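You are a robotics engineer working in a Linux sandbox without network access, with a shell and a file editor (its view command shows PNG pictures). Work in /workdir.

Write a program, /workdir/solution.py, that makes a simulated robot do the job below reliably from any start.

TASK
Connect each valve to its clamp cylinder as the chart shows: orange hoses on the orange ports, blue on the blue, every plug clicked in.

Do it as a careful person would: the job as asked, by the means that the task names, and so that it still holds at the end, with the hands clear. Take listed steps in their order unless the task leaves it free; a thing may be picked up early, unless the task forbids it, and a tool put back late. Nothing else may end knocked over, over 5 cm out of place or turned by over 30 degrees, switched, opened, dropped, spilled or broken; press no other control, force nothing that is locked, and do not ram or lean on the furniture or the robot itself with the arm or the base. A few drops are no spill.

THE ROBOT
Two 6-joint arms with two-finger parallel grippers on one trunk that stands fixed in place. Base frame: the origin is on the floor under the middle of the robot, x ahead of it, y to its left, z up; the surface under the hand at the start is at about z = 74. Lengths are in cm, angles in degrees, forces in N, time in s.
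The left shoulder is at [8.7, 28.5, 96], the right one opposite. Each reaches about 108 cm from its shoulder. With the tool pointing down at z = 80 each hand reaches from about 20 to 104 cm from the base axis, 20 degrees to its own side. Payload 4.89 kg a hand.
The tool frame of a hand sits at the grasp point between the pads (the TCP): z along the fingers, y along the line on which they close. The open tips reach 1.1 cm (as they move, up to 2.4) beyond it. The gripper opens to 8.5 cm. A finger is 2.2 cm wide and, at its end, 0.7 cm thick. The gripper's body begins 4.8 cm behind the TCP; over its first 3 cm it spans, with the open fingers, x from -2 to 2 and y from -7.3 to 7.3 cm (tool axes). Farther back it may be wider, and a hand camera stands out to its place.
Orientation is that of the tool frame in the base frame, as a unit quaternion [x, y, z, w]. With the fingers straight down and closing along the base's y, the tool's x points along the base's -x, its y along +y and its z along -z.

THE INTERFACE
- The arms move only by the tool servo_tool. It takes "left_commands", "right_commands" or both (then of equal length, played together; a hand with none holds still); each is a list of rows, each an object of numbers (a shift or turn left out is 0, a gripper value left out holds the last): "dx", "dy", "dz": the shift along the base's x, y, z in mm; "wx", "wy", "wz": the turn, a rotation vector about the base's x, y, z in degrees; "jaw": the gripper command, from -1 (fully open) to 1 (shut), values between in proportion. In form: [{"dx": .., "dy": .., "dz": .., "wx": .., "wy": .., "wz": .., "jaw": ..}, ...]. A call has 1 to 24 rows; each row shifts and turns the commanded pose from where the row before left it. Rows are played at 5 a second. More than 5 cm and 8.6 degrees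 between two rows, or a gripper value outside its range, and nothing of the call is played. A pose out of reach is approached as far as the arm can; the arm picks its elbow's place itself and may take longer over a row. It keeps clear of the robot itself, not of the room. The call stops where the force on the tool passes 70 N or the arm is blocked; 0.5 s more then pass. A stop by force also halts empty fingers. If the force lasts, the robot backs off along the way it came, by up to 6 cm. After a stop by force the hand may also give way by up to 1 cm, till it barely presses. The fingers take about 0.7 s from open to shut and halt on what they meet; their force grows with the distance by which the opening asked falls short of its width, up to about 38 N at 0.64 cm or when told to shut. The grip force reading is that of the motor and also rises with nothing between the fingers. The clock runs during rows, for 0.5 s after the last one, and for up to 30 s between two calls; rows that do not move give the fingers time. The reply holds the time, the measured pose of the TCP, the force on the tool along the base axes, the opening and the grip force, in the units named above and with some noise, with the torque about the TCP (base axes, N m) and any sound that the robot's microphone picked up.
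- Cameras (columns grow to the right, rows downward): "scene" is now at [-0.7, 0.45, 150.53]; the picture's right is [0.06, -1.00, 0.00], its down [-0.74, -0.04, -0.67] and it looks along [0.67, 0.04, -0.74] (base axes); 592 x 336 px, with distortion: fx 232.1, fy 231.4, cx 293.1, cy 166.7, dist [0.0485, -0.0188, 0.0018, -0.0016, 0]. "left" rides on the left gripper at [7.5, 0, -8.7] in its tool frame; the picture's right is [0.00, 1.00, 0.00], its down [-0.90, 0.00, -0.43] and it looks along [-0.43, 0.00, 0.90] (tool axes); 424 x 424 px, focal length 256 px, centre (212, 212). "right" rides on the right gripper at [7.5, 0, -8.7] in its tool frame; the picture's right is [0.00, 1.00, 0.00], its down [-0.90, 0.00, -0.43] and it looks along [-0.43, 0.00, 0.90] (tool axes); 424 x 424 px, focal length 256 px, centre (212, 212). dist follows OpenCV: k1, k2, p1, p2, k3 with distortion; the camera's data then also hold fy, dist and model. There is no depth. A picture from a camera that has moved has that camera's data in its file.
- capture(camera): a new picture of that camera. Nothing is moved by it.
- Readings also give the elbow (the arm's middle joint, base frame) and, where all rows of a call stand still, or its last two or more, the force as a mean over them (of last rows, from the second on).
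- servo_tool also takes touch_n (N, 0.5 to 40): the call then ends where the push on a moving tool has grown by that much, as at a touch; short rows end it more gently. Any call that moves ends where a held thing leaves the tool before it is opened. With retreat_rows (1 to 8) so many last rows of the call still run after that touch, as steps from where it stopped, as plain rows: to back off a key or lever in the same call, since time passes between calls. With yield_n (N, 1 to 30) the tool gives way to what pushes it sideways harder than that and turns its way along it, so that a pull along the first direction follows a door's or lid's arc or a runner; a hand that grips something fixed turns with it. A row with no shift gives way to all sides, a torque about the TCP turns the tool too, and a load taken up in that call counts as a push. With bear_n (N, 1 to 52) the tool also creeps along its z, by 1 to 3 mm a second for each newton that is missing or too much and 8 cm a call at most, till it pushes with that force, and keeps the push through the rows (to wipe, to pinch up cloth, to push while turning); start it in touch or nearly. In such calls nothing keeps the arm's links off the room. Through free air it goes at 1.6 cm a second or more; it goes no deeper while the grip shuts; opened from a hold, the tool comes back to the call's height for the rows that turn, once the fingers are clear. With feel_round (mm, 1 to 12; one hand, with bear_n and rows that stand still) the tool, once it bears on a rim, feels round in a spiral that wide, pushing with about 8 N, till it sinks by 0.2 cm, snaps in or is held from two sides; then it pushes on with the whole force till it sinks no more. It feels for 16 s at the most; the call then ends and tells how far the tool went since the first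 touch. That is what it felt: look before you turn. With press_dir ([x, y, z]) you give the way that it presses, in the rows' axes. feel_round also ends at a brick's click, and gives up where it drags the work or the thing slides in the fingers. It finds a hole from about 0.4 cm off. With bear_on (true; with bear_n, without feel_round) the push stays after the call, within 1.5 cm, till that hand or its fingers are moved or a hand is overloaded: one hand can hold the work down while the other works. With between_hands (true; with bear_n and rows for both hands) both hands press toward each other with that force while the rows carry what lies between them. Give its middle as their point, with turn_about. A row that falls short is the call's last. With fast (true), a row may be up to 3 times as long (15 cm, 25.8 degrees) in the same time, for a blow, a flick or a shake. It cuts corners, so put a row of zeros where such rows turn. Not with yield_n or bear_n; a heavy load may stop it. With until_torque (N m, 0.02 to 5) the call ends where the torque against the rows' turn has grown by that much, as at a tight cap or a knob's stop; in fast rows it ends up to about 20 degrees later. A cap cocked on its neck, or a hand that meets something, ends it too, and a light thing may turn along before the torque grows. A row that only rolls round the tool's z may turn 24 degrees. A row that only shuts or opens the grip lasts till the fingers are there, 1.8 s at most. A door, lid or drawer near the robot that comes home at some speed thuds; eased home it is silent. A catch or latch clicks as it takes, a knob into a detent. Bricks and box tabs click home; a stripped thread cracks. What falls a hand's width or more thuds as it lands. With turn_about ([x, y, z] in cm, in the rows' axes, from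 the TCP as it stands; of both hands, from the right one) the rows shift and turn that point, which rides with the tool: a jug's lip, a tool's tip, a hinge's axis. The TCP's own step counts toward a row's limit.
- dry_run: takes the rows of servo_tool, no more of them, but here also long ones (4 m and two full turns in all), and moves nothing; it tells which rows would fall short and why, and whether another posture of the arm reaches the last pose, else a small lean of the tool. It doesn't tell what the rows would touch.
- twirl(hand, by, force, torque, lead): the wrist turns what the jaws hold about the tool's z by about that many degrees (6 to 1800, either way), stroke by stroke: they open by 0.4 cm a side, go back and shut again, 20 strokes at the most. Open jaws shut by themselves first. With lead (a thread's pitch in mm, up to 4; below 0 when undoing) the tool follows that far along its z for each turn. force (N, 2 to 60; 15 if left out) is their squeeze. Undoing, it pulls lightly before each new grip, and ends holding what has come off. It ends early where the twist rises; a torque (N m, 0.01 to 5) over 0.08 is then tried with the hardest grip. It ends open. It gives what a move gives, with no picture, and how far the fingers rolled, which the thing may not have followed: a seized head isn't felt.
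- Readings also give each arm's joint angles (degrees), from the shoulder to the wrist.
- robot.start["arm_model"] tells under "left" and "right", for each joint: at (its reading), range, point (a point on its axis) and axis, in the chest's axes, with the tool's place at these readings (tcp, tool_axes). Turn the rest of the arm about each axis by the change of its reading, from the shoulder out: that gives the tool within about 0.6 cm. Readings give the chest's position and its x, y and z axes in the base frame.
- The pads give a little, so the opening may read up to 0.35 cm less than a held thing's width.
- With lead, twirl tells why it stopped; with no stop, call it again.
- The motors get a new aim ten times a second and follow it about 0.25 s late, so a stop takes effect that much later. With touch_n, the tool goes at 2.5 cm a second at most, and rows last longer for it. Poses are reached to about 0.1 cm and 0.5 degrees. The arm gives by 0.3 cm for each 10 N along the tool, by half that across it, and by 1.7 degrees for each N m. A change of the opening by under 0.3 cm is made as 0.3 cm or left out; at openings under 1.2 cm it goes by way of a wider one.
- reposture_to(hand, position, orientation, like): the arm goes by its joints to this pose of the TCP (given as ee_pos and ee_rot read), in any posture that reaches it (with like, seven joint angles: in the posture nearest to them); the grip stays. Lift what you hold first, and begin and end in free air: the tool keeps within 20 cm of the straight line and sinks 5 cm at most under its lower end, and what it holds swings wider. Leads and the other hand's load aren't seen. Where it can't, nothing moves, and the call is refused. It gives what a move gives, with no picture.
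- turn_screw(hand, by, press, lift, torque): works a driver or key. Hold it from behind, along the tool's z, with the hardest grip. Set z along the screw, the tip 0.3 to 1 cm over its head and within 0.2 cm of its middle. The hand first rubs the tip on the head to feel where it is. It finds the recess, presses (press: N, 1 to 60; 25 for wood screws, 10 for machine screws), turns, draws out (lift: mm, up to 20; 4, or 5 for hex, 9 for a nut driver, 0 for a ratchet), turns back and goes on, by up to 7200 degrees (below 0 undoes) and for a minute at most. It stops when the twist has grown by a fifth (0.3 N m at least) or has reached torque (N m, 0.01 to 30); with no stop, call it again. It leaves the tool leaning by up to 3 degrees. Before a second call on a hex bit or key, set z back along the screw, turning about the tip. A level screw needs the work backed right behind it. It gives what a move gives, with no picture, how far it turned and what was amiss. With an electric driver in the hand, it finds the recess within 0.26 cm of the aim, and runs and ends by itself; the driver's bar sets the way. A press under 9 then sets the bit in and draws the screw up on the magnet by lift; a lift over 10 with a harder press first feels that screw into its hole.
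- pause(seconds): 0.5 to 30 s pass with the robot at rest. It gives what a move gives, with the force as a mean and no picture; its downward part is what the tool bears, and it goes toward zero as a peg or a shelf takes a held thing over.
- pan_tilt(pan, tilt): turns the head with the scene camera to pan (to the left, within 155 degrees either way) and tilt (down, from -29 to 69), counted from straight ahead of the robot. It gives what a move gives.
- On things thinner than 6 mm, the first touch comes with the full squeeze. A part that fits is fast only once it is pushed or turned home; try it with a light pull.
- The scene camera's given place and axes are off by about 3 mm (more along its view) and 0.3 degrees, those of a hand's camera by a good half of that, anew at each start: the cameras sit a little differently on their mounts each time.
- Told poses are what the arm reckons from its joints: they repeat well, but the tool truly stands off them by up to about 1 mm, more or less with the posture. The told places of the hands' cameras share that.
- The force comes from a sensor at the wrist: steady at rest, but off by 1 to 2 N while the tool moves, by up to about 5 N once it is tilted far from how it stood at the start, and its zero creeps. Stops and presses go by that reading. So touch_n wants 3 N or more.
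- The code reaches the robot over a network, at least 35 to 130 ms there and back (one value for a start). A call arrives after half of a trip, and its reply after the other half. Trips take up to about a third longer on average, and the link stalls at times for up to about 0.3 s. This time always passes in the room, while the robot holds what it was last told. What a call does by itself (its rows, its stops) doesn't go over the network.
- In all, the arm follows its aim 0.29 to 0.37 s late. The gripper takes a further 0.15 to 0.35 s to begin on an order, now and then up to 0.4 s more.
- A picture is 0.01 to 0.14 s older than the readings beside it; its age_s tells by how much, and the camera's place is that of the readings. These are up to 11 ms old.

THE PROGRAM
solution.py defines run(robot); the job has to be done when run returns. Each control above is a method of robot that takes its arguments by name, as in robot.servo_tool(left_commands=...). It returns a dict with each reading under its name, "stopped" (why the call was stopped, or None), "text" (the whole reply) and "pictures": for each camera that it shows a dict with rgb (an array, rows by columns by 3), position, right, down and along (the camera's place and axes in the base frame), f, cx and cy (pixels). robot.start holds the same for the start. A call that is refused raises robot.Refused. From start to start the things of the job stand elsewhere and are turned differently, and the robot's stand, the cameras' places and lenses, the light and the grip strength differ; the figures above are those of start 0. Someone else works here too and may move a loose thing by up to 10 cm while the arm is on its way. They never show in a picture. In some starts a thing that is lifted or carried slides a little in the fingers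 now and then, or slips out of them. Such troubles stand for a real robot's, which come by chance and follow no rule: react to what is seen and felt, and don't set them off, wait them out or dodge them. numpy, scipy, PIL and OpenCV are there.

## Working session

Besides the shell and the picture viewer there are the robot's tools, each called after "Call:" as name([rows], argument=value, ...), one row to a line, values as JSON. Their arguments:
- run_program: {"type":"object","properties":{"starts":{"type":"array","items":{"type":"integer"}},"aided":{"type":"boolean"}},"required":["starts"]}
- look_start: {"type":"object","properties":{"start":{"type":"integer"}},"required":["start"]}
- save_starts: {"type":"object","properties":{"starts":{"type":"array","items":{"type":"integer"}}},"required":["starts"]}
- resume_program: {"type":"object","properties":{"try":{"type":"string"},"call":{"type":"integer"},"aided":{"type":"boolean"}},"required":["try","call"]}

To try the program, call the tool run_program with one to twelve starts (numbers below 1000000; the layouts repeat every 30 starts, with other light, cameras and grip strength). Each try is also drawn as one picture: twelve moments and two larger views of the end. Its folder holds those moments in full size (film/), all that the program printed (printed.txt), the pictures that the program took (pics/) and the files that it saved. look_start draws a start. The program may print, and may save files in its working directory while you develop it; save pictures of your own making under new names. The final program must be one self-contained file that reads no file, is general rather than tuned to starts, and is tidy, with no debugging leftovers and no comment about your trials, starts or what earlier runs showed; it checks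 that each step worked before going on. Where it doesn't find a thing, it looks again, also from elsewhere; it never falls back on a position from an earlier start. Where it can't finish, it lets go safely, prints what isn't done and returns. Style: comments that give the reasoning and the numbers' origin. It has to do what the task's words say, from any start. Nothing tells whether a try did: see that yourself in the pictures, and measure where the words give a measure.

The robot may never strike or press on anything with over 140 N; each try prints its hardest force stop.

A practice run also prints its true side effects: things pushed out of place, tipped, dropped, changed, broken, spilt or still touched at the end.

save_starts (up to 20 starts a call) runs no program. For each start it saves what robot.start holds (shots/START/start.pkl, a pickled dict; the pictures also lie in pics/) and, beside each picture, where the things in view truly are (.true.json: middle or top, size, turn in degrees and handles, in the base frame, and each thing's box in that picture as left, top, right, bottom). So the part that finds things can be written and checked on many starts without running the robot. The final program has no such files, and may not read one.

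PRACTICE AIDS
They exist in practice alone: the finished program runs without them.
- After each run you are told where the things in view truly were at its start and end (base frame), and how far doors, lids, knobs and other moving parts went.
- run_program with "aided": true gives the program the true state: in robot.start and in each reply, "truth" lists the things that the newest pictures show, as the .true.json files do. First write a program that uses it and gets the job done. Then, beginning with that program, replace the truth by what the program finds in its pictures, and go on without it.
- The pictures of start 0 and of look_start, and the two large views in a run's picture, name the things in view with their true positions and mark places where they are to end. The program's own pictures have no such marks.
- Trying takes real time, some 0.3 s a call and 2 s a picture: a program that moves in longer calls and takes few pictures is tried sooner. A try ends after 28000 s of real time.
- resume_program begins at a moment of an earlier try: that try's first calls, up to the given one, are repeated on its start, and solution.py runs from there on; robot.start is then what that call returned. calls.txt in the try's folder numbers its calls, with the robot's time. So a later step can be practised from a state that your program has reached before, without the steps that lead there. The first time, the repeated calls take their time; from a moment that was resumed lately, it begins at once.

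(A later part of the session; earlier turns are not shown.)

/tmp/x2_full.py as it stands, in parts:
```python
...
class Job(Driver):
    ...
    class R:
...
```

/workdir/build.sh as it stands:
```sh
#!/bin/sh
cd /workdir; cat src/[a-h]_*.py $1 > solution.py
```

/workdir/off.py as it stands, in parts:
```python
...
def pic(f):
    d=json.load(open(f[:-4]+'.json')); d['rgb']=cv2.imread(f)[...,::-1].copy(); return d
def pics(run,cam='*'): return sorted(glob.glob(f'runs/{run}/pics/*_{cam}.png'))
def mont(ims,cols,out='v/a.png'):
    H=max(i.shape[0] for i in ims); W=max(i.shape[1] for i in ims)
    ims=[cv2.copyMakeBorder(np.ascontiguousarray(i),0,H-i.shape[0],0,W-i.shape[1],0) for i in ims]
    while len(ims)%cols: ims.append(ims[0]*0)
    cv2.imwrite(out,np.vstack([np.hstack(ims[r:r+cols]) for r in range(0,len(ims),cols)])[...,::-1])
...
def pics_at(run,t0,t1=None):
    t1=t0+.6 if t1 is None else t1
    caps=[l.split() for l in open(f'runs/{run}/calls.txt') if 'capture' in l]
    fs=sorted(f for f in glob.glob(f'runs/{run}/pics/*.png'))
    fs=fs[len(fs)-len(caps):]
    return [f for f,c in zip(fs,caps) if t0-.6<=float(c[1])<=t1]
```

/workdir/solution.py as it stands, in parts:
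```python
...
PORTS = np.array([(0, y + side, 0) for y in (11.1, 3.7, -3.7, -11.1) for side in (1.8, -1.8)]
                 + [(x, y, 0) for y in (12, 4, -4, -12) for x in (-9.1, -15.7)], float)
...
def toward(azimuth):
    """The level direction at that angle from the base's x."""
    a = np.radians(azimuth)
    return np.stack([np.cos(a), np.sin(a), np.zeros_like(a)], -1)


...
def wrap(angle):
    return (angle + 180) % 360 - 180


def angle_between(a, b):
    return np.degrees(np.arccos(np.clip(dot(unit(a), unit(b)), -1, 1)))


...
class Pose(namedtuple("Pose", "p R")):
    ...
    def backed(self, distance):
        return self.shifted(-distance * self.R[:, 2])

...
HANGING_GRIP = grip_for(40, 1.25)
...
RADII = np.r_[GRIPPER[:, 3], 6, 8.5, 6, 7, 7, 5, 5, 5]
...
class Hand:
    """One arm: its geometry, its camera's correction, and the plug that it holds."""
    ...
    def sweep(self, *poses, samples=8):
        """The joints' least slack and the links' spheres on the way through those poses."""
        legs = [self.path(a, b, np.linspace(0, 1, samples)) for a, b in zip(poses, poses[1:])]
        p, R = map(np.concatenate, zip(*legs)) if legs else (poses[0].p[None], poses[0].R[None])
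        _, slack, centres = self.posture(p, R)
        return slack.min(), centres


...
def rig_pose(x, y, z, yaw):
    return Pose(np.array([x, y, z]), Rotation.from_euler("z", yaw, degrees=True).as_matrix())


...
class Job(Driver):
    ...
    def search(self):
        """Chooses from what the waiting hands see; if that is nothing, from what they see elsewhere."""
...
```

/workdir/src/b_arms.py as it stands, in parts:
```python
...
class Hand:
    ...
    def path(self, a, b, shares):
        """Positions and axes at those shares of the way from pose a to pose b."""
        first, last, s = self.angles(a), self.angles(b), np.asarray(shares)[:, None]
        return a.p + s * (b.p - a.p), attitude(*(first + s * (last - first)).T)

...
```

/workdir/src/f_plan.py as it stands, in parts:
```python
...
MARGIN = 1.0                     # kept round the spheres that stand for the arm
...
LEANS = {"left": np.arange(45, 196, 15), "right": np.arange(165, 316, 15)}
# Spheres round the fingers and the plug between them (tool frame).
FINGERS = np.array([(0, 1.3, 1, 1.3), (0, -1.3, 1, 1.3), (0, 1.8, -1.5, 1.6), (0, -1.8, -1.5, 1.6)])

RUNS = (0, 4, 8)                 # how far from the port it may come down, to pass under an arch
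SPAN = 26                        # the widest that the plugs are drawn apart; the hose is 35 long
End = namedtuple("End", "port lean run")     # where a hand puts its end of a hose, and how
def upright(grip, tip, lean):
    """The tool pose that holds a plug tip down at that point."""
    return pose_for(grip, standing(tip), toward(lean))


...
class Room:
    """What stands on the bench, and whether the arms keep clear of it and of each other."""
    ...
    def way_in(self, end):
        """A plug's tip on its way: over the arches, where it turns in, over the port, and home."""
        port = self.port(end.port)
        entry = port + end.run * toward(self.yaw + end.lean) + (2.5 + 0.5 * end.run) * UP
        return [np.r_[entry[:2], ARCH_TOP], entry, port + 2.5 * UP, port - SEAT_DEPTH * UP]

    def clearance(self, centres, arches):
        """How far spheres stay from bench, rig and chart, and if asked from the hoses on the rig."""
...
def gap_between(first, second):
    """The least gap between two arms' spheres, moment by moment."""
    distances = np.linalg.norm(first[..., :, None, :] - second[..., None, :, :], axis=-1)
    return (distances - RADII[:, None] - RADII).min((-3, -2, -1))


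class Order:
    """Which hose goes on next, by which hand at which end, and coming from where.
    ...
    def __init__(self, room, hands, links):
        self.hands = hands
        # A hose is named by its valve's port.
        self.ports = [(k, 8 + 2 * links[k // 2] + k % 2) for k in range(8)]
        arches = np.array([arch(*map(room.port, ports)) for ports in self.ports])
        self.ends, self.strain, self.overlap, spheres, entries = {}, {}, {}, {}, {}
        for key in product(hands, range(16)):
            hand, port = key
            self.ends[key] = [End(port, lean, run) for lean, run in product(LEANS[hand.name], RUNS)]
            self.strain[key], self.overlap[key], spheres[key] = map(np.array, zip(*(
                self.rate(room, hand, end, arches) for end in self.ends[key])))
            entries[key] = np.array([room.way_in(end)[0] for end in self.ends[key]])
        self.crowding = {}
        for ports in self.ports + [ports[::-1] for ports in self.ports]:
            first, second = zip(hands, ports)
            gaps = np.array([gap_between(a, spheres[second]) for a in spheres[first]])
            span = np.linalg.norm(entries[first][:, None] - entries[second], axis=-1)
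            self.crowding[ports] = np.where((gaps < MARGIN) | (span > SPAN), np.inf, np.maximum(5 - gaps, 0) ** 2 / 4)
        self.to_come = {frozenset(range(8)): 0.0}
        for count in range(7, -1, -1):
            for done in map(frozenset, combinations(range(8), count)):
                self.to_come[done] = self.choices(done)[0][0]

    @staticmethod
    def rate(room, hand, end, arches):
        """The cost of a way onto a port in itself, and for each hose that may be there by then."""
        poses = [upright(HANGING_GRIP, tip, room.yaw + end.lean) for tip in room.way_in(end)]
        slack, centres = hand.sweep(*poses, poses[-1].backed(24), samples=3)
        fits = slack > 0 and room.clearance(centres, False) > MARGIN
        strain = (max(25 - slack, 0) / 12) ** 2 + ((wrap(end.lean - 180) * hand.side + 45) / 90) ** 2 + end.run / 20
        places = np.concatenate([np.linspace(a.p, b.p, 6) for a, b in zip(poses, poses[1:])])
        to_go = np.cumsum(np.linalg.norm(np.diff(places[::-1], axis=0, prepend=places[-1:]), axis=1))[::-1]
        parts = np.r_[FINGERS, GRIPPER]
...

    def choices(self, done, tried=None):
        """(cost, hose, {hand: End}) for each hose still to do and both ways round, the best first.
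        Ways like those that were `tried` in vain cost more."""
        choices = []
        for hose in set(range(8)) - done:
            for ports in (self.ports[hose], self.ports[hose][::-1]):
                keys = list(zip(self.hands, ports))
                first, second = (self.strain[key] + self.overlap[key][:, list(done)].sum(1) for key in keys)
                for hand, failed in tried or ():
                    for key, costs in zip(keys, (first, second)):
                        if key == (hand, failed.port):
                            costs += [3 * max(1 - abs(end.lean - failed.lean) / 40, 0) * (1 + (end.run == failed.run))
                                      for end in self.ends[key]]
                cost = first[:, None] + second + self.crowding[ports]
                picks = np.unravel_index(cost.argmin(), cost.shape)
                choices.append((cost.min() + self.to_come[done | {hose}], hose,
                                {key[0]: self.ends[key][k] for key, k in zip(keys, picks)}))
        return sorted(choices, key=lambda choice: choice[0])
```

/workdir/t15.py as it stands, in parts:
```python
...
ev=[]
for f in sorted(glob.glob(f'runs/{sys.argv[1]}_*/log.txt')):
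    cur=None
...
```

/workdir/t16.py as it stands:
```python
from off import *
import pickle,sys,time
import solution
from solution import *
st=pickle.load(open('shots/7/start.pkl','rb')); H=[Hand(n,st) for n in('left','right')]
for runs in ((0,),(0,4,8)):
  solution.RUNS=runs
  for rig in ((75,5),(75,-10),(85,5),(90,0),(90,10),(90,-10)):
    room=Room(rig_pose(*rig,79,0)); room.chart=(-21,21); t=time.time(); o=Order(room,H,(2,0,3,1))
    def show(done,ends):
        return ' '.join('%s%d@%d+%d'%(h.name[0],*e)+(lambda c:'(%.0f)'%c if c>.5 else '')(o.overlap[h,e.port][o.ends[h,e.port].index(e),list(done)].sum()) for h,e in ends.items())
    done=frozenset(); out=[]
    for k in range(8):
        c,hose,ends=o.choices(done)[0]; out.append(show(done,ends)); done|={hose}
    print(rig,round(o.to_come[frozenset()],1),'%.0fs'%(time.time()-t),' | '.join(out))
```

View /workdir/v/a.png

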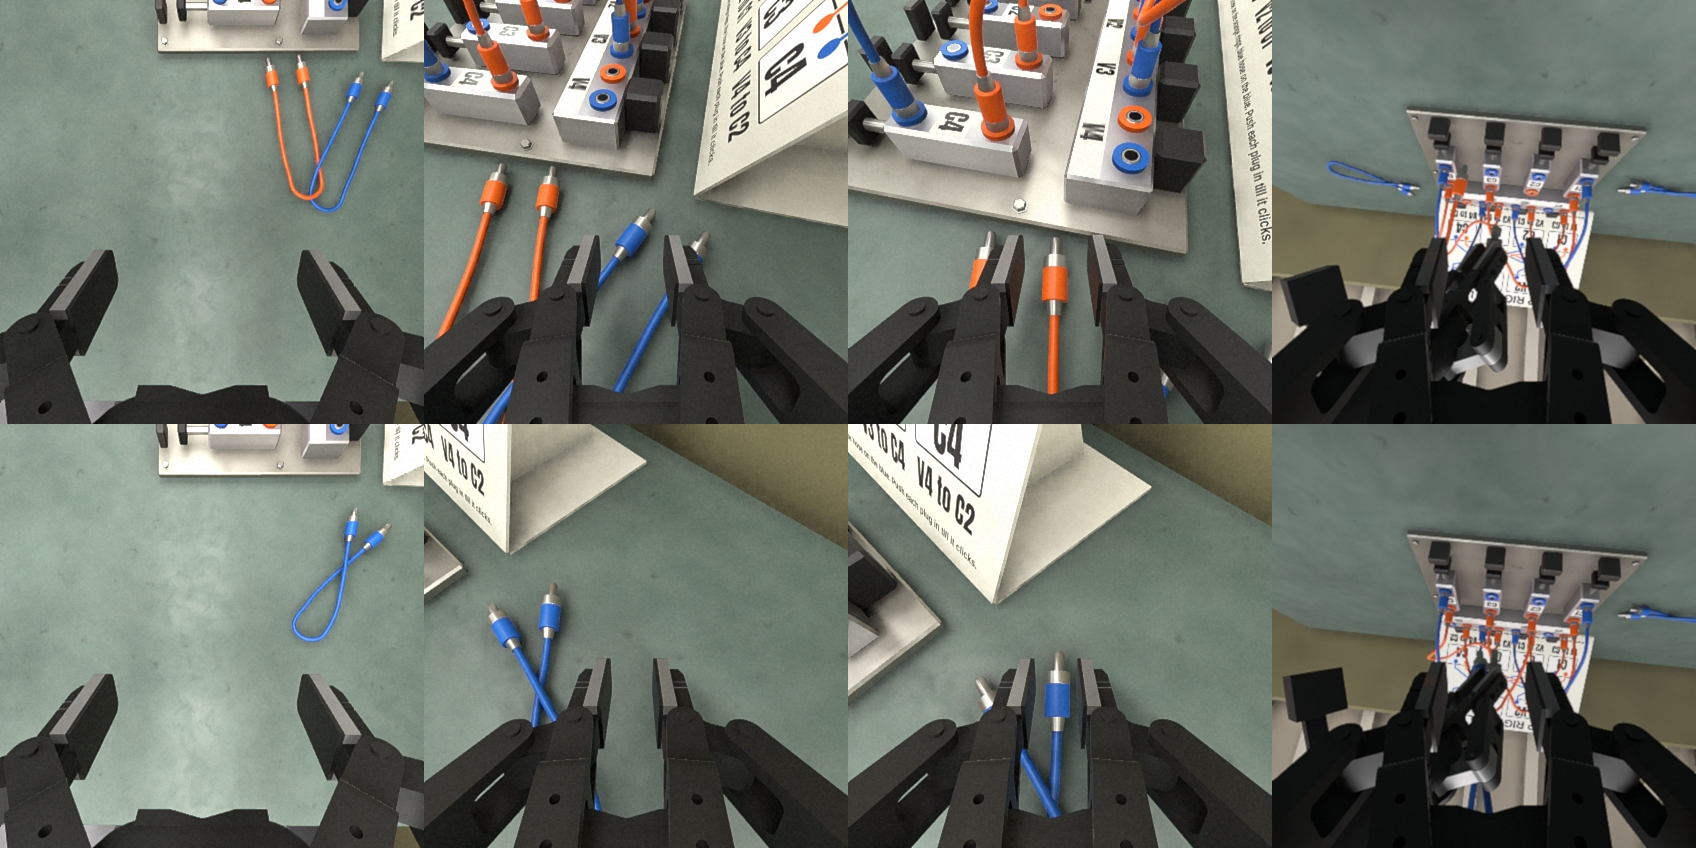

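```bash
cd /workdir; grep -c pop runs/018_*/log.txt; grep -h "pop" runs/018_*/log.txt | cut -c1-160 | head -20; grep -n -B6 -A3 -m2 "out of reach" runs/018_start12/log.txt | cut -c1-200; tail -5 runs/018_start12/log.txt | cut -c1-200
```

```text
runs/018_start0/log.txt:4
runs/018_start12/log.txt:4
runs/018_start16/log.txt:7
runs/018_start27/log.txt:0
runs/018_start29/log.txt:1
runs/018_start3/log.txt:2
runs/018_start7/log.txt:4
runs/018_start9/log.txt:0
 743.5    play left {} | None | pop F [ 0.1 -2.3 -2.2] tip [ 0.12 12.91  2.59]
 815.5    play left {} | None | pop F [ 0.3 -1.9 -2.1] tip [ 0.08 12.91  2.48]
 885.8    play left {} | None | pop F [ 0.4 -1.5 -2.1] tip [ 0.13 12.92  2.52]
 966.2    play left {} | None | pop F [ 0.9 -1.8 -2. ] tip [ 0.12 12.92  2.52]
 118.2    play right {} | None | pop F [ 0.5 -0.2  0.7] tip [0.16 5.61 2.64]
 605.1    play left {} | None | pop F [-0.6 -1.1 -0.9] tip [-15.49 -12.1    2.26]
 996.5    play right {} | None | pop F [0.6 0.6 0.5] tip [-15.66 -11.89   2.77]
1071.9    play right {} | None | pop F [0.7 0.5 0.4] tip [  0.   -12.79   2.78]
 362.7    play left {} | None | pop F [3.9 0.8 0.1] tip [-8.76  3.94  2.64]
 819.1    play left {} | None | pop F [ 1.9 -0.6 -2. ] tip [-9.02  4.1   2.66]
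 902.9    play left {} | None | pop F [ 2.2 -0.1 -1.5] tip [-8.98  4.1   2.66]
 978.8    play left {} | None | pop F [ 1.4  0.1 -1.5] tip [-8.94  4.12  2.65]
1413.7    play right {} | None | pop F [ 1.3 -4.5  1.8] tip [-15.63  -3.83   2.83]
1622.0    play right {} | None | pop F [-0.2 -3.6  2. ] tip [-15.54  -3.83   2.72]
1703.1    play right {} | None | pop F [ 0.5 -3.5  2.6] tip [-15.44  -3.83   2.76]
 599.3    play right {} | None | pop F [-0.9  0.   2.6] tip [ 0.01 -5.71  2.56]
 598.4    play left {} | None | pop F [-0.2  0.  -1.5] tip [-9.04  4.19  2.34]
 908.8    play right {} | None | pop F [-0.2 -1.2 -0.3] tip [-15.63  -3.89   2.73]
 358.6    play left {} | None | pop, thud F [ 0.6  0.3 -0.8] tcp [69.85 16.36 87.53]
 358.6    play right {} | None | pop, thud F [ 2.1  0.8 -1.9] tcp [ 73.42  -2.56 102.76]
266- 801.9 plug_in 
267- 801.9 plug_in right (6,270) port off [-0.01  0.11 -0.02]
268- 805.5    play right {'touch_n': 8} | stopped in row 8 (right hand) touch |  F [ 0.4  0.3 -1.6] tip [-0.01 -9.14 -0.54]
269- 809.4    play right {'touch_n': 30} | stopped in row 17 (right hand) touch | snap F [-0.5  1.5  4.2] tip [ 0.01 -9.13 -1.34]
270- 809.4   SEAT right slant40 [-0.06  0.01 -1.32]
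271- 809.4 let_go 
272: 814.8   TROUBLE in let_go : a move ended early: out of reach
273- 814.8 recover 
274- 814.8 let_go 
275: 820.2   TROUBLE in let_go : a move ended early: out of reach
276- 820.2 recover 
277- 820.2 let_go 
278- 832.0 pick 
1240.9    play left {'touch_n': 8} | stopped in row 6 (left hand) touch |  F [0.3 0.  0.5] tip [-15.01   3.87  -0.01]
1244.9    play left {'touch_n': 8} | stopped in row 7 (left hand) touch |  F [ 2.1 -0.2  0.6] tip [-15.97   4.07  -0.01]
1248.8    play left {'touch_n': 8} | stopped in row 6 (left hand) touch |  F [0.5 0.4 1. ] tip [-15.53   3.76  -0.02]
1252.7    play left {'touch_n': 8} | stopped in row 6 (left hand) touch |  F [ 0.  -1.1  0.8] tip [-15.4    4.18  -0.04]
1253.8   TROUBLE in plug_in : the plug did not click in
```

```bash
cd /workdir; for s in 0 3 7 9 12 16 27 29; do echo "== $s"; grep -E "TROUBLE|SEAT|plug_in (left|right)" runs/018_start$s/log.txt | sed -E 's/ +/ /g; s/ port off.*//; s/SEAT.*/ok/; s/plug_in (l|r)[a-z]+ /\1/; s/TROUBLE in /!/; s/^ ?[0-9.]+ //; s/ : the plug did not click in//; s/: the plug is not where it should be/NS/; s/a move ended early//' | tr '\n' ' '; echo; done
```

```text
== 0
r(2,225) ok l(8,120) ok r(3,225) ok l(9,105) ok r(4,285) ok l(14,165) ok l(15,135) ok r(5,285) ok l(10,195) ok r(6,270) ok r(13,195) !plug_in r(13,195) ok l(1,90) ok l(0,120) ok r(12,165) !plug_in l(0,120) ok r(12,165) !plug_in l(0,120) ok r(12,165) !plug_in l(0,120) ok r(12,165) !plug_in l(0,120) ok r(12,165) ok l(11,180) ok r(7,240) ok 
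== 3
r(2,225) ok l(8,120) ok r(3,225) ok l(9,120) ok l(0,120) ok r(12,240) ok r(4,285) ok l(14,165) ok l(15,135) ok r(5,285) ok l(10,195) ok r(6,270) !plug_in l(10,195) ok r(6,270) ok r(7,240) ok l(11,165) ok !take : the plug could not be measured r(13,180) ok l(1,90) !plug_in !take : the plug could not be measured !take : the plug could not be measured !take : the plug could not be measured !take : the plug could not be measured !take : the plug could not be measured 
== 7
r(15,225) ok l(5,135) ok l(4,135) ok r(14,285) ok r(2,195) ok l(8,135) ok r(3,195) ok l(9,135) ok l(10,195) ok r(6,255) ok r(12,165) ok l(0,120) ok r(7,240) ok l(11,165) ok l(1,90) !plug_in l(1,90) !plug_in r(13,195) ok l(1,90) !plug_in r(13,195) ok l(1,90) !plug_in l(1,90) !plug_in l(1,90) !plug_in r(13,195) ok l(1,90) !plug_in 
== 9
!take NS !take NS !take NS !take NS !take : the plug could not be measured !let_go : : out of reach !let_go : : out of reach 
== 12
r(2,225) ok l(8,135) !plug_in r(12,240) ok l(0,135) ok r(2,285) ok l(8,135) ok r(3,270) ok l(9,120) ok l(14,165) ok r(4,285) ok r(5,285) !plug_in l(15,135) ok r(5,285) !plug_in r(5,285) !plug_in l(1,90) ok r(13,255) ok l(10,195) ok r(6,270) ok !let_go : : out of reach !let_go : : out of reach l(11,165) !plug_in r(15,255) ok l(5,75) !plug_in r(7,240) ok l(11,165) !plug_in r(5,285) !plug_in l(5,75) !plug_in l(11,165) !plug_in 
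== 16
l(15,135) ok r(5,255) ok l(4,135) ok r(14,285) ok r(2,195) !plug_in l(10,135) ok r(6,255) !plug_in l(2,105) !plug_in : : out of reach !recover : : out of reach !take : the plug could not be measured r(2,195) ok l(8,135) ok r(3,195) ok l(9,135) ok !let_go : : stopped in row 8 (right hand): the force on the tool passed its limit at 82 N (the readings are from after the stop); the commanded pose is now the measured one r(12,165) ok l(0,120) ok l(10,195) ok r(6,255) !plug_in l(10,195) ok r(6,255) !plug_in l(10,195) ok r(6,255) !plug_in l(10,195) ok r(6,255) ok !take : the plug could not be measured l(1,90) !plug_in l(11,165) ok r(7,240) ok r(13,195) !plug_in r(13,195) ok l(1,90) !plug_in l(1,90) !plug_in r(13,195) !plug_in r(13,195) ok l(1,90) !plug_in r(13,195) ok l(1,90) !plug_in r(13,195) ok l(1,90) !plug_in 
== 27
r(2,225) ok l(8,120) ok r(3,225) ok l(9,105) ok l(14,165) ok r(4,285) ok l(0,120) ok r(12,195) ok l(15,120) ok r(5,285) ok !take NS r(6,270) ok l(10,195) ok !take NS !take NS !take NS !take NS !take NS !take NS !take NS 
== 29
l(8,135) ok r(2,225) ok l(9,135) ok r(3,225) ok l(4,195) !plug_in l(0,120) ok r(12,225) ok r(4,270) ok l(14,150) ok l(15,135) !plug_in r(5,270) ok l(15,135) !plug_in r(5,270) ok l(15,135) ok r(6,270) ok l(10,195) ok !pick : no loose hose is in reach !pick : no loose hose is in reach !pick : no loose hose is in reach !pick : no loose hose is in reach !pick : no loose hose is in reach !pick : no loose hose is in reach !pick : no loose hose is in reach 
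```

```bash
cd /workdir; ./lf 018_start7 335 380 200; echo; grep -n -B8 -A8 "82 N" runs/018_start16/log.txt | head -30 | cut -c1-220; echo; grep -n -B8 -A6 -m1 "TROUBLE in plug_in : a move" runs/018_start16/log.txt | cut -c1-200
```

```text
 336.1 left t8} | r5 touch | F [ 0.5 0.5 -0.2] tip [-15.53 11.93 -0.04]
 339.9 left t8} | r6 touch | F [ 0.7 0. -0.1] tip [-15.37 11.71 0.06]
 344.2 left t8} | r8 touch | F [ 0.5 0. -4.4] tip [-15.64 12.01 -0.59]
 348.0 left t30} | r16 touch | F [ 1.2 -1.2 0.4] tip [-15.61 11.99 -0.92]
 351.8 left wig | None | snap F [ 0.6 -2.6 29.3] tip [-15.5 11.89 -1.42]
 352.7 SEAT left slant40 [-0.1 -0.02 -1.42]
 352.7 let_go 
 358.6 left {} | None | pop, thud F [ 0.6 0.3 -0.8] tcp [69.85 16.36 87.53]
 358.6 right {} | None | pop, thud F [ 2.1 0.8 -1.9] tcp [ 73.42 -2.56 102.76]
 367.4 pick 
 367.4 -> (Loose(Plug[88.8 29.83 74.79][-0.07 -1. -0.01],0,side-1,w1,x0),left,Grasp(0.0,slant36,[-0.57 0. 1.89],3.2),[3])
 375.6 left t5} | None | F [ 3.4 -0.7 -0.6] tcp [88.83 30.87 76.45]
 376.8 grip left Plug[-0.62 0. 1.91][ 0.59 -0. 0.81] gap 1.60 seen None

177- 603.6    play right {'touch_n': 30} | stopped in row 23 (right hand) touch | snap F [-2.7 -4.1  4.6] tip [ 0.24  2.03 -1.3 ]
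178- 603.6   SEAT right slant36 [-0.25  0.05 -1.37]
179- 603.6 plug_in 
180- 603.6 plug_in left (9,135) port off [ 0.1   0.15 -0.03]
181- 607.6    play left {'touch_n': 8} | stopped in row 9 (left hand) touch |  F [ 4.4  0.7 -3.9] tip [-15.57  12.15  -0.6 ]
182- 611.8    play left {'touch_n': 30} | stopped in row 18 (left hand) touch | snap F [1.4 2.6 1.7] tip [-15.52  12.12  -1.35]
183- 611.8   SEAT left slant40 [-0.07 -0.03 -1.31]
184- 611.8 let_go 
185: 617.0    play left {} | stopped in row 8 (right hand): the force on the tool passed its limit at 82 N (the readings are from after the stop); the commanded pose is now the measured one |  F [4.1 0.6 0. ] tcp [70.8  
186: 617.0    play right {} | stopped in row 8 (right hand): the force on the tool passed its limit at 82 N (the readings are from after the stop); the commanded pose is now the measured one |  F [-1.3 -2.2  3.9] tcp [80
187: 617.0   TROUBLE in let_go : a move ended early: stopped in row 8 (right hand): the force on the tool passed its limit at 82 N (the readings are from after the stop); the commanded pose is now the measured one
188- 617.0 recover 
189- 617.0 let_go 
190- 631.0 pick 
191- 631.0 choose 
192- 631.0   -> (Loose(Plug[ 81.88 -21.42  74.78][0.11 0.99 0.  ],0,side1,w1,x0),right,Grasp(0.0,slant36,[-0.57  0.    1.89],3.1),[3])
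193- 631.0 take 
194- 640.2    play right {'touch_n': 5} | None |  F [-0.7 -0.1  1.4] tcp [ 81.72 -22.52  76.36]
195- 641.8   grip right Plug[-0.55  0.    1.85][ 0.59 -0.    0.81] gap 1.60 seen None true(out,y,along)=[0.01 0.07 0.2 ]

115- 396.9   grip left Plug[-0.15 -0.    1.53][0.64 0.   0.77] gap 1.60 seen None true(out,y,along)=[ 0.07 -0.14 -0.03]
116- 396.9   grip right Plug[-0.13 -0.    1.61][0.64 0.   0.77] gap 1.60 seen None true(out,y,along)=[-0.06 -0.03  0.17]
117- 396.9 plug_in 
118- 396.9 plug_in left (2,105) port off [0.1  0.15 0.01]
119- 401.1    play left {'touch_n': 8} | stopped in row 7 (left hand) touch |  F [ 3.9 -0.3  2.7] tip [ 0.15  5.58 -0.01]
120- 406.0    play left {'touch_n': 8} | stopped in row 9 (left hand) touch |  F [ 3.4 -0.1  1.9] tip [ 0.25  5.23 -0.44]
121- 409.8    play left {'touch_n': 30} | stopped in row 16 (left hand) touch |  F [ 2.9 -0.5  3.9] tip [ 0.23  5.24 -0.73]
122- 413.8    play left ['bear_n', 'press_dir', 'turn_about'] | None |  F [-3.1  3.  27.6] tip [ 0.22  5.34 -1.23]
123: 416.9   TROUBLE in plug_in : a move ended early: out of reach
124- 416.9 recover 
125- 420.5   TROUBLE in recover : a move ended early: out of reach
126- 420.5 recover 
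127- 421.9 hand_over 
128- 421.9 plan_hand_over 
129- 421.9   -> ((315,90,45,1.97),[2],Plug[56.83  3.42 86.  ][-0.   -0.16 -0.99])
```

```bash
cd /workdir; cat > /tmp/a.py <<'E'
import sys; sys.path.insert(0,'/workdir')
from off import *
fs=pics_at('018_start7',315,335)+pics_at('018_start7',400,420)[-2:]
print(fs)
fs2=pics_at('018_start16',585,602)+pics_at('018_start16',665,690)[-2:]
print(fs2)
ims=[pic(f)['rgb'] for f in fs[-4:]+fs2[-4:]]
mont(ims,4)
E
python3 /tmp/a.py; ls runs/018_start7/film runs/018_start16/film
```

```text
['runs/018_start7/pics/196_left.png', 'runs/018_start7/pics/200_left.png', 'runs/018_start7/pics/201_right.png', 'runs/018_start7/pics/253_left.png', 'runs/018_start7/pics/254_right.png']
['runs/018_start16/pics/336_left.png', 'runs/018_start16/pics/340_left.png', 'runs/018_start16/pics/344_left.png', 'runs/018_start16/pics/387_left.png', 'runs/018_start16/pics/391_left.png']
runs/018_start16/film:
00_0s.png
01_53s.png
02_109s.png
03_173s.png
04_275s.png
05_427s.png
06_598s.png
07_779s.png
08_962s.png
09_1189s.png
10_1462s.png
11_1781s.png

runs/018_start7/film:
00_0s.png
01_37s.png
02_79s.png
03_123s.png
04_181s.png
05_258s.png
06_367s.png
07_509s.png
08_700s.png
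09_820s.png
10_961s.png
11_1088s.png
```

View /workdir/v/a.png

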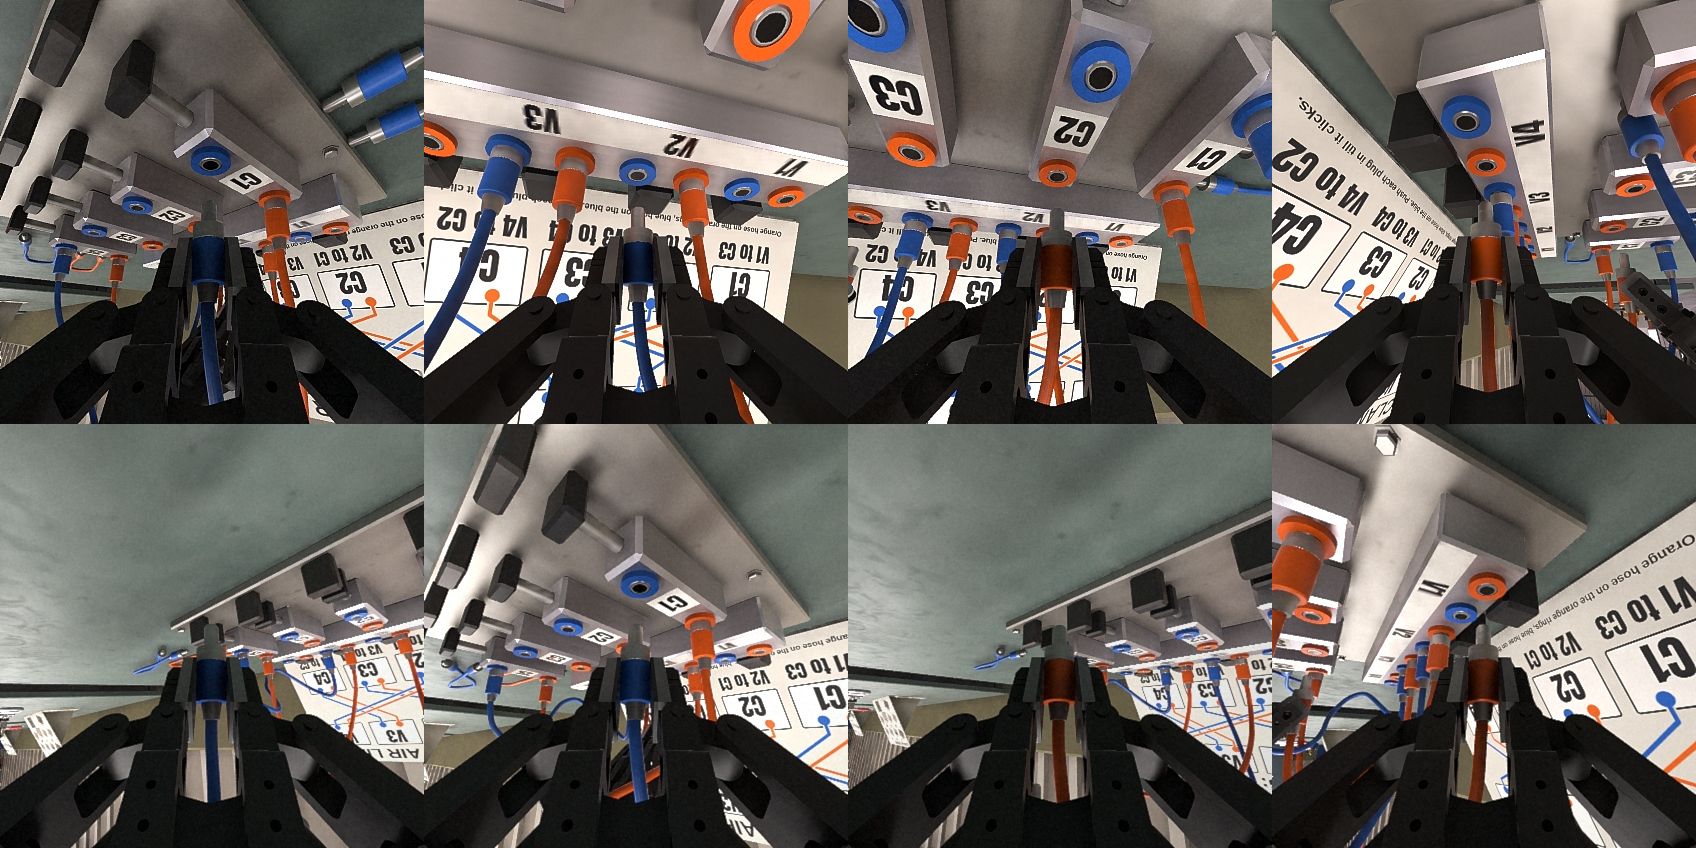

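```bash
cd /workdir; python3 - <<'E'
import re
s=open('src/f_plan.py').read()
s=s.replace('''# Spheres round the fingers and the plug between them (tool frame).
FINGERS = np.array([(0, 1.3, 1, 1.3), (0, -1.3, 1, 1.3), (0, 1.8, -1.5, 1.6), (0, -1.8, -1.5, 1.6)])

RUNS''','''# Spheres round the fingers, the gap between them, and the nose of the plug that they hold (tool frame).
FINGERS = np.array([(0, 1.0, 1.3, 1.1), (0, -1.0, 1.3, 1.1), (0, 1.6, -1.5, 1.5), (0, -1.6, -1.5, 1.5),
                    (0, 0, -4, 2.2), (1.4, 0, 3.3, 0.7)])
RUNS''')
a=s.index('    @staticmethod\n    def rate'); b=s.index('    def choices')
s=s[:a]+'''    def rate(self, room, hand, end, arches):
        """The cost of a way onto a port in itself, and for each hose that may be there by then."""
        poses = [upright(HANGING_GRIP, tip, room.yaw + end.lean) for tip in room.way_in(end)]
        poses.append(poses[-1].backed(24))
        slack, centres = hand.sweep(*poses, samples=5)
        if slack < 0 or room.clearance(centres, False) < MARGIN:
            return np.inf, np.zeros(8), centres
        # A gripper that leans under its own hose hooks it on the way out.
        far_end = sum(next(ports for ports in self.ports if end.port in ports)) - end.port
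        under = max(75 - angle_between(PORTS[far_end] - PORTS[end.port], toward(end.lean)), 0)
        strain = ((max(25 - slack, 0) / 12) ** 2 + (under / 12) ** 2
                  + ((wrap(end.lean - 180) * hand.side + 45) / 90) ** 2 + end.run / 20)
        places = np.concatenate([np.linspace(a.p, b.p, 5) for a, b in zip(poses, poses[1:])])
        spheres = np.concatenate([places[:, None] + FINGERS[:, :3] @ poses[0].R.T, centres], 1)
        gaps = np.linalg.norm(arches[:, :, None, None] - spheres, axis=-1) - np.r_[FINGERS[:, 3], RADII]
        # An arch's top may stand 2.5 cm off its plane and gives way easily; near its plugs it does neither.
        # The farther from the seat it is met, the farther it is pushed.
        height = (arches[..., 2] - arches[:, :1, 2])[..., None] / 12
        met = np.clip((0.7 + 1.8 * height - gaps.min(-1)) / (1.2 + 2.8 * height), 0, 1) ** 2
        far = np.linalg.norm(places - poses[-2].p, axis=1)
        return strain, (met * (1 + far / 8) * (1 + 4 * np.exp(-3 * height))).max(2).sum(1) / 2, centres

'''+s[b:]
s=s.replace("gap_between(a, spheres[second]) for a in spheres[first]","gap_between(a[::2], spheres[second][:, ::2]) for a in spheres[first]")
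open('src/f_plan.py','w').write(s)
E
./build.sh; sed -i 's/for runs in ((0,),(0,4,8)):/for runs in ((0,4,8),):/' t16.py; python3 t16.py
cat > t19.py <<'E'
from off import *
import pickle
from solution import *
st=pickle.load(open('shots/7/start.pkl','rb')); H={n[0]:Hand(n,st) for n in('left','right')}
room=Room(rig_pose(80,0,79,0)); room.chart=(-21,21); o=Order(room,list(H.values()),(2,0,3,1))
res={}
for f in sorted(glob.glob(f'runs/{sys.argv[1]}_*/log.txt')):
    done=[];seat=[]
    for l in open(f):
        m=re.search(r'plug_in (\w)\w+ \((\d+),(\d+),?(\d*)\) port',l)
        if ' connect' in l and 'TROUBLE' not in l: seat=[]
        if m: cur=(m[1],End(int(m[2]),int(m[3]),int(m[4] or 0))); n=0
        if 'touch_n' in l: n=locals().get('n',0)+1
        if 'SEAT' in l or 'TROUBLE in plug_in' in l:
            h=H[cur[0]];k=o.ends[h,cur[1].port].index(cur[1])
            res.setdefault((round(o.overlap[h,cur[1].port][k,done].sum(),1),cur[0],*cur[1],tuple(sorted(done))),[]).append(n if 'SEAT' in l else 'X')
            if 'SEAT' in l:
                seat.append(cur[1].port)
                if len(seat)==2: done.append(min(seat))
for k in sorted(res): print(*k,res[k])
E
python3 t19.py 018
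```

```text
(75, 5) 5.8 14s l8@120+0 r2@225+0 | l9@105+0 r3@225+0 | l1@105+4 r13@240+0 | l0@120+0 r12@255+0 | l14@165+0 r4@285+0 | l15@150+0 r5@285+4 | l10@180+4(1) r6@270+0 | l11@180+0 r7@240+0
(75, -10) 5.5 12s l8@135+0 r2@225+0 | l9@120+0 r3@225+0 | l1@105+4 r13@255+0 | l0@120+0 r12@255+0 | l14@165+0 r4@300+0 | l15@150+0 r5@285+4 | l10@180+4(1) r6@270+0 | l11@165+0 r7@240+0
(85, 5) 12.8 12s l8@135+0 r2@225+0 | l9@135+0 r3@225+0 | l1@105+4 r13@225+0 | l0@120+0 r12@255+0 | l14@165+0 r4@270+0 | l15@150+0 r5@270+4 | l10@180+4(1) r6@270+0 | l11@165+0 r7@240+0
(90, 0) 14.5 10s l8@135+0 r2@225+0 | l9@135+0 r3@225+0 | l1@105+4 r13@225+0 | l0@120+0 r12@255+0 | l14@165+0 r4@270+8 | l15@150+0 r5@270+8 | l10@180+4(1) r6@255+4 | l11@165+0 r7@240+0
(90, 10) 18.5 10s l8@135+0 r2@225+4 | l9@135+0 r3@225+0 | l1@105+4 r13@225+0 | l0@120+0 r12@255+0 | l14@165+0 r4@270+8 | l15@150+0 r5@270+8 | l10@180+4(1) r6@255+4 | l11@165+0 r7@240+0
(90, -10) 13.7 10s l8@135+0 r2@225+0 | l9@135+0 r3@225+0 | l1@105+4 r13@225+0 | l0@120+0 r12@255+0 | l14@165+0 r4@270+0 | l15@150+0 r5@270+4 | l10@180+4(1) r6@255+4 | l11@165+0 r7@240+0
0.0 l 0 120 0 (1, 2, 3, 4, 5, 6) [2, 2, 2, 2, 2]
0.0 l 0 120 0 (2, 3) [2, 7]
0.0 l 0 120 0 (2, 3, 4) [2]
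0.0 l 0 120 0 (2, 3, 4, 5) [2]
0.0 l 0 120 0 (2, 3, 4, 5, 6) [4]
0.0 l 0 135 0 () [2]
0.0 l 2 105 0 (4, 5) ['X']
0.0 l 4 135 0 (5,) [2, 2]
0.0 l 5 135 0 () [4]
0.0 l 8 120 0 () [4, 6, 2]
0.0 l 8 135 0 () ['X', 2]
0.0 l 8 135 0 (0,) [6]
0.0 l 8 135 0 (4, 5) [4, 2]
0.0 l 9 105 0 (2,) [4, 4]
0.0 l 9 120 0 (0, 2) [4]
0.0 l 9 120 0 (2,) [2]
0.0 l 9 135 0 (2,) [2]
0.0 l 9 135 0 (2, 4, 5) [2, 4]
0.0 l 10 135 0 (4, 5) [3]
0.0 l 11 165 0 (0, 1, 2, 3, 4, 6) ['X', 'X', 'X']
0.0 l 11 165 0 (0, 2, 3, 4, 5, 6) [4, 2, 2]
0.0 l 11 180 0 (0, 1, 2, 3, 4, 5, 6) [2]
0.0 l 14 150 0 (0, 2, 3) [4]
0.0 l 14 165 0 (0, 2, 3) [2, 2]
0.0 l 14 165 0 (2, 3) [2, 2]
0.0 l 15 120 0 (0, 2, 3, 4) [2]
0.0 l 15 135 0 () [2]
0.0 l 15 135 0 (0, 2, 3, 4) [4, 'X', 'X', 2, 2]
0.0 l 15 135 0 (2, 3, 4) [4]
0.0 r 2 225 0 () [4, 4, 2, 2, 2]
0.0 r 3 225 0 (2,) [4, 4, 2, 4]
0.0 r 4 270 0 (0, 2, 3) [2]
0.0 r 4 285 0 (0, 2, 3) [4, 2]
0.0 r 4 285 0 (2, 3) [2, 2]
0.0 r 5 255 0 () [2]
0.0 r 6 270 0 (0, 1, 2, 3, 4) [2]
0.0 r 6 270 0 (0, 2, 3, 4, 5) [2, 2, 'X', 6]
0.0 r 6 270 0 (2, 3, 4, 5) [6]
0.0 r 7 240 0 (0, 1, 2, 3, 4, 5, 6) [4]
0.0 r 7 240 0 (0, 1, 2, 3, 4, 6) [2]
0.0 r 7 240 0 (0, 2, 3, 4, 5, 6) [2, 2, 4]
0.0 r 12 165 0 (2, 3, 4, 5) [2]
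0.0 r 12 165 0 (2, 3, 4, 5, 6) [4]
0.0 r 12 195 0 (2, 3, 4) [4]
0.0 r 12 225 0 (2, 3) [2]
0.0 r 12 240 0 () [2]
0.0 r 12 240 0 (2, 3) [4]
0.0 r 13 180 0 (0, 2, 3, 4, 5, 6, 7) [4]
0.0 r 13 195 0 (0, 2, 3, 4, 5, 6, 7) ['X', 2, 'X', 2, 3, 3, 4, 2, 2]
0.0 r 13 195 0 (2, 3, 4, 5, 6) ['X', 4]
0.0 r 13 255 0 (0, 2, 3, 4) [2]
0.0 r 15 225 0 () [2]
0.0 r 15 255 0 (0, 1, 2, 3, 4, 6) [2]
0.1 r 3 270 0 (0, 2) [2]
0.3 r 2 285 0 (0,) [2]
0.3 r 14 285 0 (5,) [2, 2]
0.4 l 10 195 0 (0, 2, 3, 4, 5) [4, 4, 2, 2, 4, 2, 4, 4]
0.4 l 10 195 0 (2, 3, 4, 5) [4, 2]
0.5 r 6 255 0 (0, 2, 3, 4, 5) ['X', 'X', 'X', 2]
0.5 r 6 255 0 (2, 3, 4, 5) [4]
0.5 r 6 255 0 (4, 5) ['X']
0.6 l 1 90 0 (2, 3, 4, 5, 6) [4]
1.3 r 5 285 0 (0, 2, 3, 4) ['X', 'X', 'X', 2, 4]
1.3 r 5 285 0 (2, 3, 4) [4]
2.6 r 2 195 0 (4, 5) ['X', 4, 2]
3.3 l 4 195 0 (2, 3) ['X']
4.0 r 5 270 0 (0, 2, 3, 4) [2, 4]
6.7 r 3 195 0 (2, 4, 5) [2, 2]
9.8 l 10 195 0 (0, 1, 2, 3, 4) [2]
15.0 r 5 285 0 (0, 1, 2, 3, 4, 6) ['X']
15.2 r 12 165 0 (1, 2, 3, 4, 5, 6) ['X', 'X', 'X', 'X', 4]
16.5 l 1 90 0 (0, 2, 3, 4) [8]
16.5 l 1 90 0 (0, 2, 3, 4, 5, 6) ['X']
16.5 l 1 90 0 (0, 2, 3, 4, 5, 6, 7) ['X', 'X', 'X', 'X', 'X', 'X', 'X', 'X', 'X', 'X', 'X', 'X', 'X']
42.1 l 5 75 0 (0, 1, 2, 3, 4, 6) ['X', 'X']
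```

```bash
cd /workdir; for s in 0 3 7 9 12 16 27 29; do echo -n "$s: "; grep -h "Loose(" runs/018_start$s/log.txt | sed -E 's/.*\],([01]),side(-?1),(w.),(x.)\),(.)[a-z]+,Grasp\(([0-9.]+),slant(-?[0-9]+).*/\5\1\3\4(\6)/' | tr '\n' ' '; echo; done; cat >> t16.py <<'E'
    if rig in ((75,5),(90,0)):
        done=frozenset()
        for k in range(8):
            ch=o.choices(done); print('   ',[round(min([c[0] for c in ch if c[1]%2==col]+[99])-ch[0][0],1) for col in (0,1)],end=''); done|={ch[0][1]}
        print()
        # every colour sequence
        import itertools
        out=[]
        for seq in set(itertools.permutations([0]*4+[1]*4)):
            done=frozenset(); tot=0
            for col in seq:
                c=[c for c in o.choices(done) if c[1]%2==col][0]; done|={c[1]}; tot+=c[0]-o.to_come[done]
            out.append((round(tot,1),''.join(map(str,seq))))
        print(sorted(out)[::5])
E
sed -i 's/for rig in .*:$/for rig in ((75,5),(90,0)):/' t16.py; python3 t16.py
```

```text
0: r0w1x1(0.0) r1w1x0(0.0) r0w1x0(0.0) l1w1x0(0.0) l0w0x0(0.0) r1w1x0(0.0) l0w0x1(0.0) l1w1x0(0.0) 
3: r0w1x1(0.0) r1w1x0(0.0) l0w1x0(0.0) r0w1x0(0.0) l1w1x0(0.0) l0w1x0(6.4) r1w1x0(0.0) r1w1x0(0.0) r1w1x0(0.0) 
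7: r1w1x1(0.0) l0w1x0(0.0) r0w1x0(0.0) r1w1x0(0.0) l0w1x0(0.0) r0w1x0(0.0) r1w1x0(0.0) l1w1x0(0.0) 
9: r0w1x0(0.1) r0w1x1(0.0) 
12: r0w1x0(0.0) r0w1x0(0.0) r1w1x0(0.0) l0w1x0(0.0) r1w1x0(0.0) l0w1x1(3.7) l1w1x0(2.2) 
16: l1w1x1(0.0) l0w1x0(0.0) r0w1x0(0.0) r1w1x0(0.0) r0w1x0(0.0) l0w1x0(0.0) l1w1x0(0.0) r1w1x0(2.4) 
27: r0w1x0(0.0) r1w1x0(0.0) l0w1x0(0.0) l0w1x0(0.0) l1w1x0(0.0) r0w0x1(0.0) r1w1x0(1.3) r1w1x0(0.0) 
29: l0w1x1(0.1) l1w1x0(0.0) l0w1x0(0.0) r0w1x0(0.0) l1w1x0(0.0) r0w1x0(0.0) 
(75, 5) 5.8 10s l8@120+0 r2@225+0 | l9@105+0 r3@225+0 | l1@105+4 r13@240+0 | l0@120+0 r12@255+0 | l14@165+0 r4@285+0 | l15@150+0 r5@285+4 | l10@180+4(1) r6@270+0 | l11@180+0 r7@240+0
    [np.float64(0.0), np.float64(0.1)]    [np.float64(10.8), np.float64(0.0)]    [np.float64(8.5), np.float64(0.0)]    [np.float64(0.0), np.float64(25.9)]    [np.float64(0.0), np.float64(19.8)]    [np.float64(9.8), np.float64(0.0)]    [np.float64(0.0), np.float64(21.7)]    [np.float64(98.7), np.float64(0.0)]
[(np.float64(5.8), '01100101'), (np.float64(15.6), '11000101'), (np.float64(16.6), '00101011'), (np.float64(24.1), '01010011'), (np.float64(25.7), '10101010'), (np.float64(26.9), '00110011'), (np.float64(31.0), '00011011'), (np.float64(31.8), '10110010'), (np.float64(36.9), '00111001'), (np.float64(38.6), '01001110'), (np.float64(42.2), '10001110'), (np.float64(47.8), '10011100'), (np.float64(53.2), '00011110'), (np.float64(58.1), '10111000')]
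(90, 0) 14.5 9s l8@135+0 r2@225+0 | l9@135+0 r3@225+0 | l1@105+4 r13@225+0 | l0@120+0 r12@255+0 | l14@165+0 r4@270+8 | l15@150+0 r5@270+8 | l10@180+4(1) r6@255+4 | l11@165+0 r7@240+0
    [np.float64(0.0), np.float64(0.2)]    [np.float64(6.5), np.float64(0.0)]    [np.float64(4.2), np.float64(0.0)]    [np.float64(0.0), np.float64(19.0)]    [np.float64(0.0), np.float64(21.4)]    [np.float64(13.5), np.float64(0.0)]    [np.float64(0.0), np.float64(22.8)]    [np.float64(98.9), np.float64(0.0)]
[(np.float64(14.5), '01100101'), (np.float64(20.9), '00110101'), (np.float64(24.4), '00101101'), (np.float64(32.2), '01010011'), (np.float64(34.4), '00110011'), (np.float64(37.2), '01100110'), (np.float64(40.7), '11000011'), (np.float64(44.9), '01001110'), (np.float64(47.3), '00010111'), (np.float64(56.4), '10110010'), (np.float64(58.8), '10101010'), (np.float64(67.6), '10000111'), (np.float64(71.1), '01101100'), (np.float64(83.9), '11001100')]
```

```bash
cd /workdir; cat > /tmp/a.py <<'E'
import sys; sys.path.insert(0,'/workdir')
from off import *
fs=pics_at('018_start29',20,35)[:2]; print(fs)
f2=pics('018_start29'); 
ims=[pic(f)['rgb'] for f in fs]+[pic(f)['rgb'] for f in pics('018_start29','right')[-7:-5]]
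fs=pics_at('018_start9',20,35)[:2]
ims+=[pic(f)['rgb'] for f in fs]+[pic(f)['rgb'] for f in pics('018_start9','left')[4:6]]
mont(ims,4)
E
python3 /tmp/a.py; ./lf 018_start9 0 400 190 | head -50
```

```text
['runs/018_start29/pics/012_left.png', 'runs/018_start29/pics/015_left.png']
 27.5 pick 
 27.5 -> (Loose(Plug[44.77 -4.44 74.8 ][ 0.57 0.82 -0. ],0,side1,w1,x0),right,Grasp(0.1,slant42,[-0.5 0. 1.97],3.2),[3])
 36.7 right t5} | None | F [ 1. 2. -0.5] tcp [44.06 -5.4 76.42]
 38.2 grip right Plug[-0.46 0. 1.97][0.67 0. 0.74] gap 1.60 seen None
 51.3 hand_over 
 51.3 -> ((225,135,135,0.15),[1],Plug[48.43 12.42 91. ][ 0.11 -0.11 -0.99])
 61.5 TROUBLE in take : the plug is not where it should be
 61.5 recover 
 61.5 let_go 
 73.2 hand_over 
 73.2 -> ((270,0,90,0.14),[1],Plug[50.4 9.95 86. ][-0.16 -0. -0.99])
 84.7 TROUBLE in take : the plug is not where it should be
 84.7 recover 
 84.7 let_go 
 97.7 hand_over 
 97.7 -> ((225,135,135,0.15),[1],Plug[48.43 12.42 91. ][ 0.11 -0.11 -0.99])
 107.7 TROUBLE in take : the plug is not where it should be
 107.7 recover 
 107.7 let_go 
 119.5 hand_over 
 119.5 -> ((270,0,90,0.14),[1],Plug[50.4 9.95 86. ][-0.16 -0. -0.99])
 130.7 TROUBLE in take : the plug is not where it should be
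 130.7 recover 
 130.7 let_go 
 143.1 set_down 
 159.3 let_go 
 167.2 pick 
 167.2 -> (Loose(Plug[ 51.59 -16.83 74.8 ][ 0.43 0.9 -0. ],0,side1,w1,x1),right,Grasp(0.0,slant36,[-0.57 0. 1.89],3.2),[3])
 175.7 right t5} | None | F [1.5 2.8 0.4] tcp [ 51.18 -17.86 76.66]
 177.2 grip right Plug[-0.55 0. 1.89][0.59 0. 0.81] gap 1.64 seen None
 189.9 hand_over 
 189.9 -> ((225,135,135,0.15),[1],Plug[48.43 12.42 91. ][ 0.11 -0.11 -0.99])
 201.7 TROUBLE in take : the plug could not be measured
 201.7 recover 
 201.7 let_go 
 205.6 TROUBLE in let_go : a move ended early: out of reach
 205.6 recover 
 205.6 let_go 
 207.4 TROUBLE in let_go : a move ended early: out of reach
```

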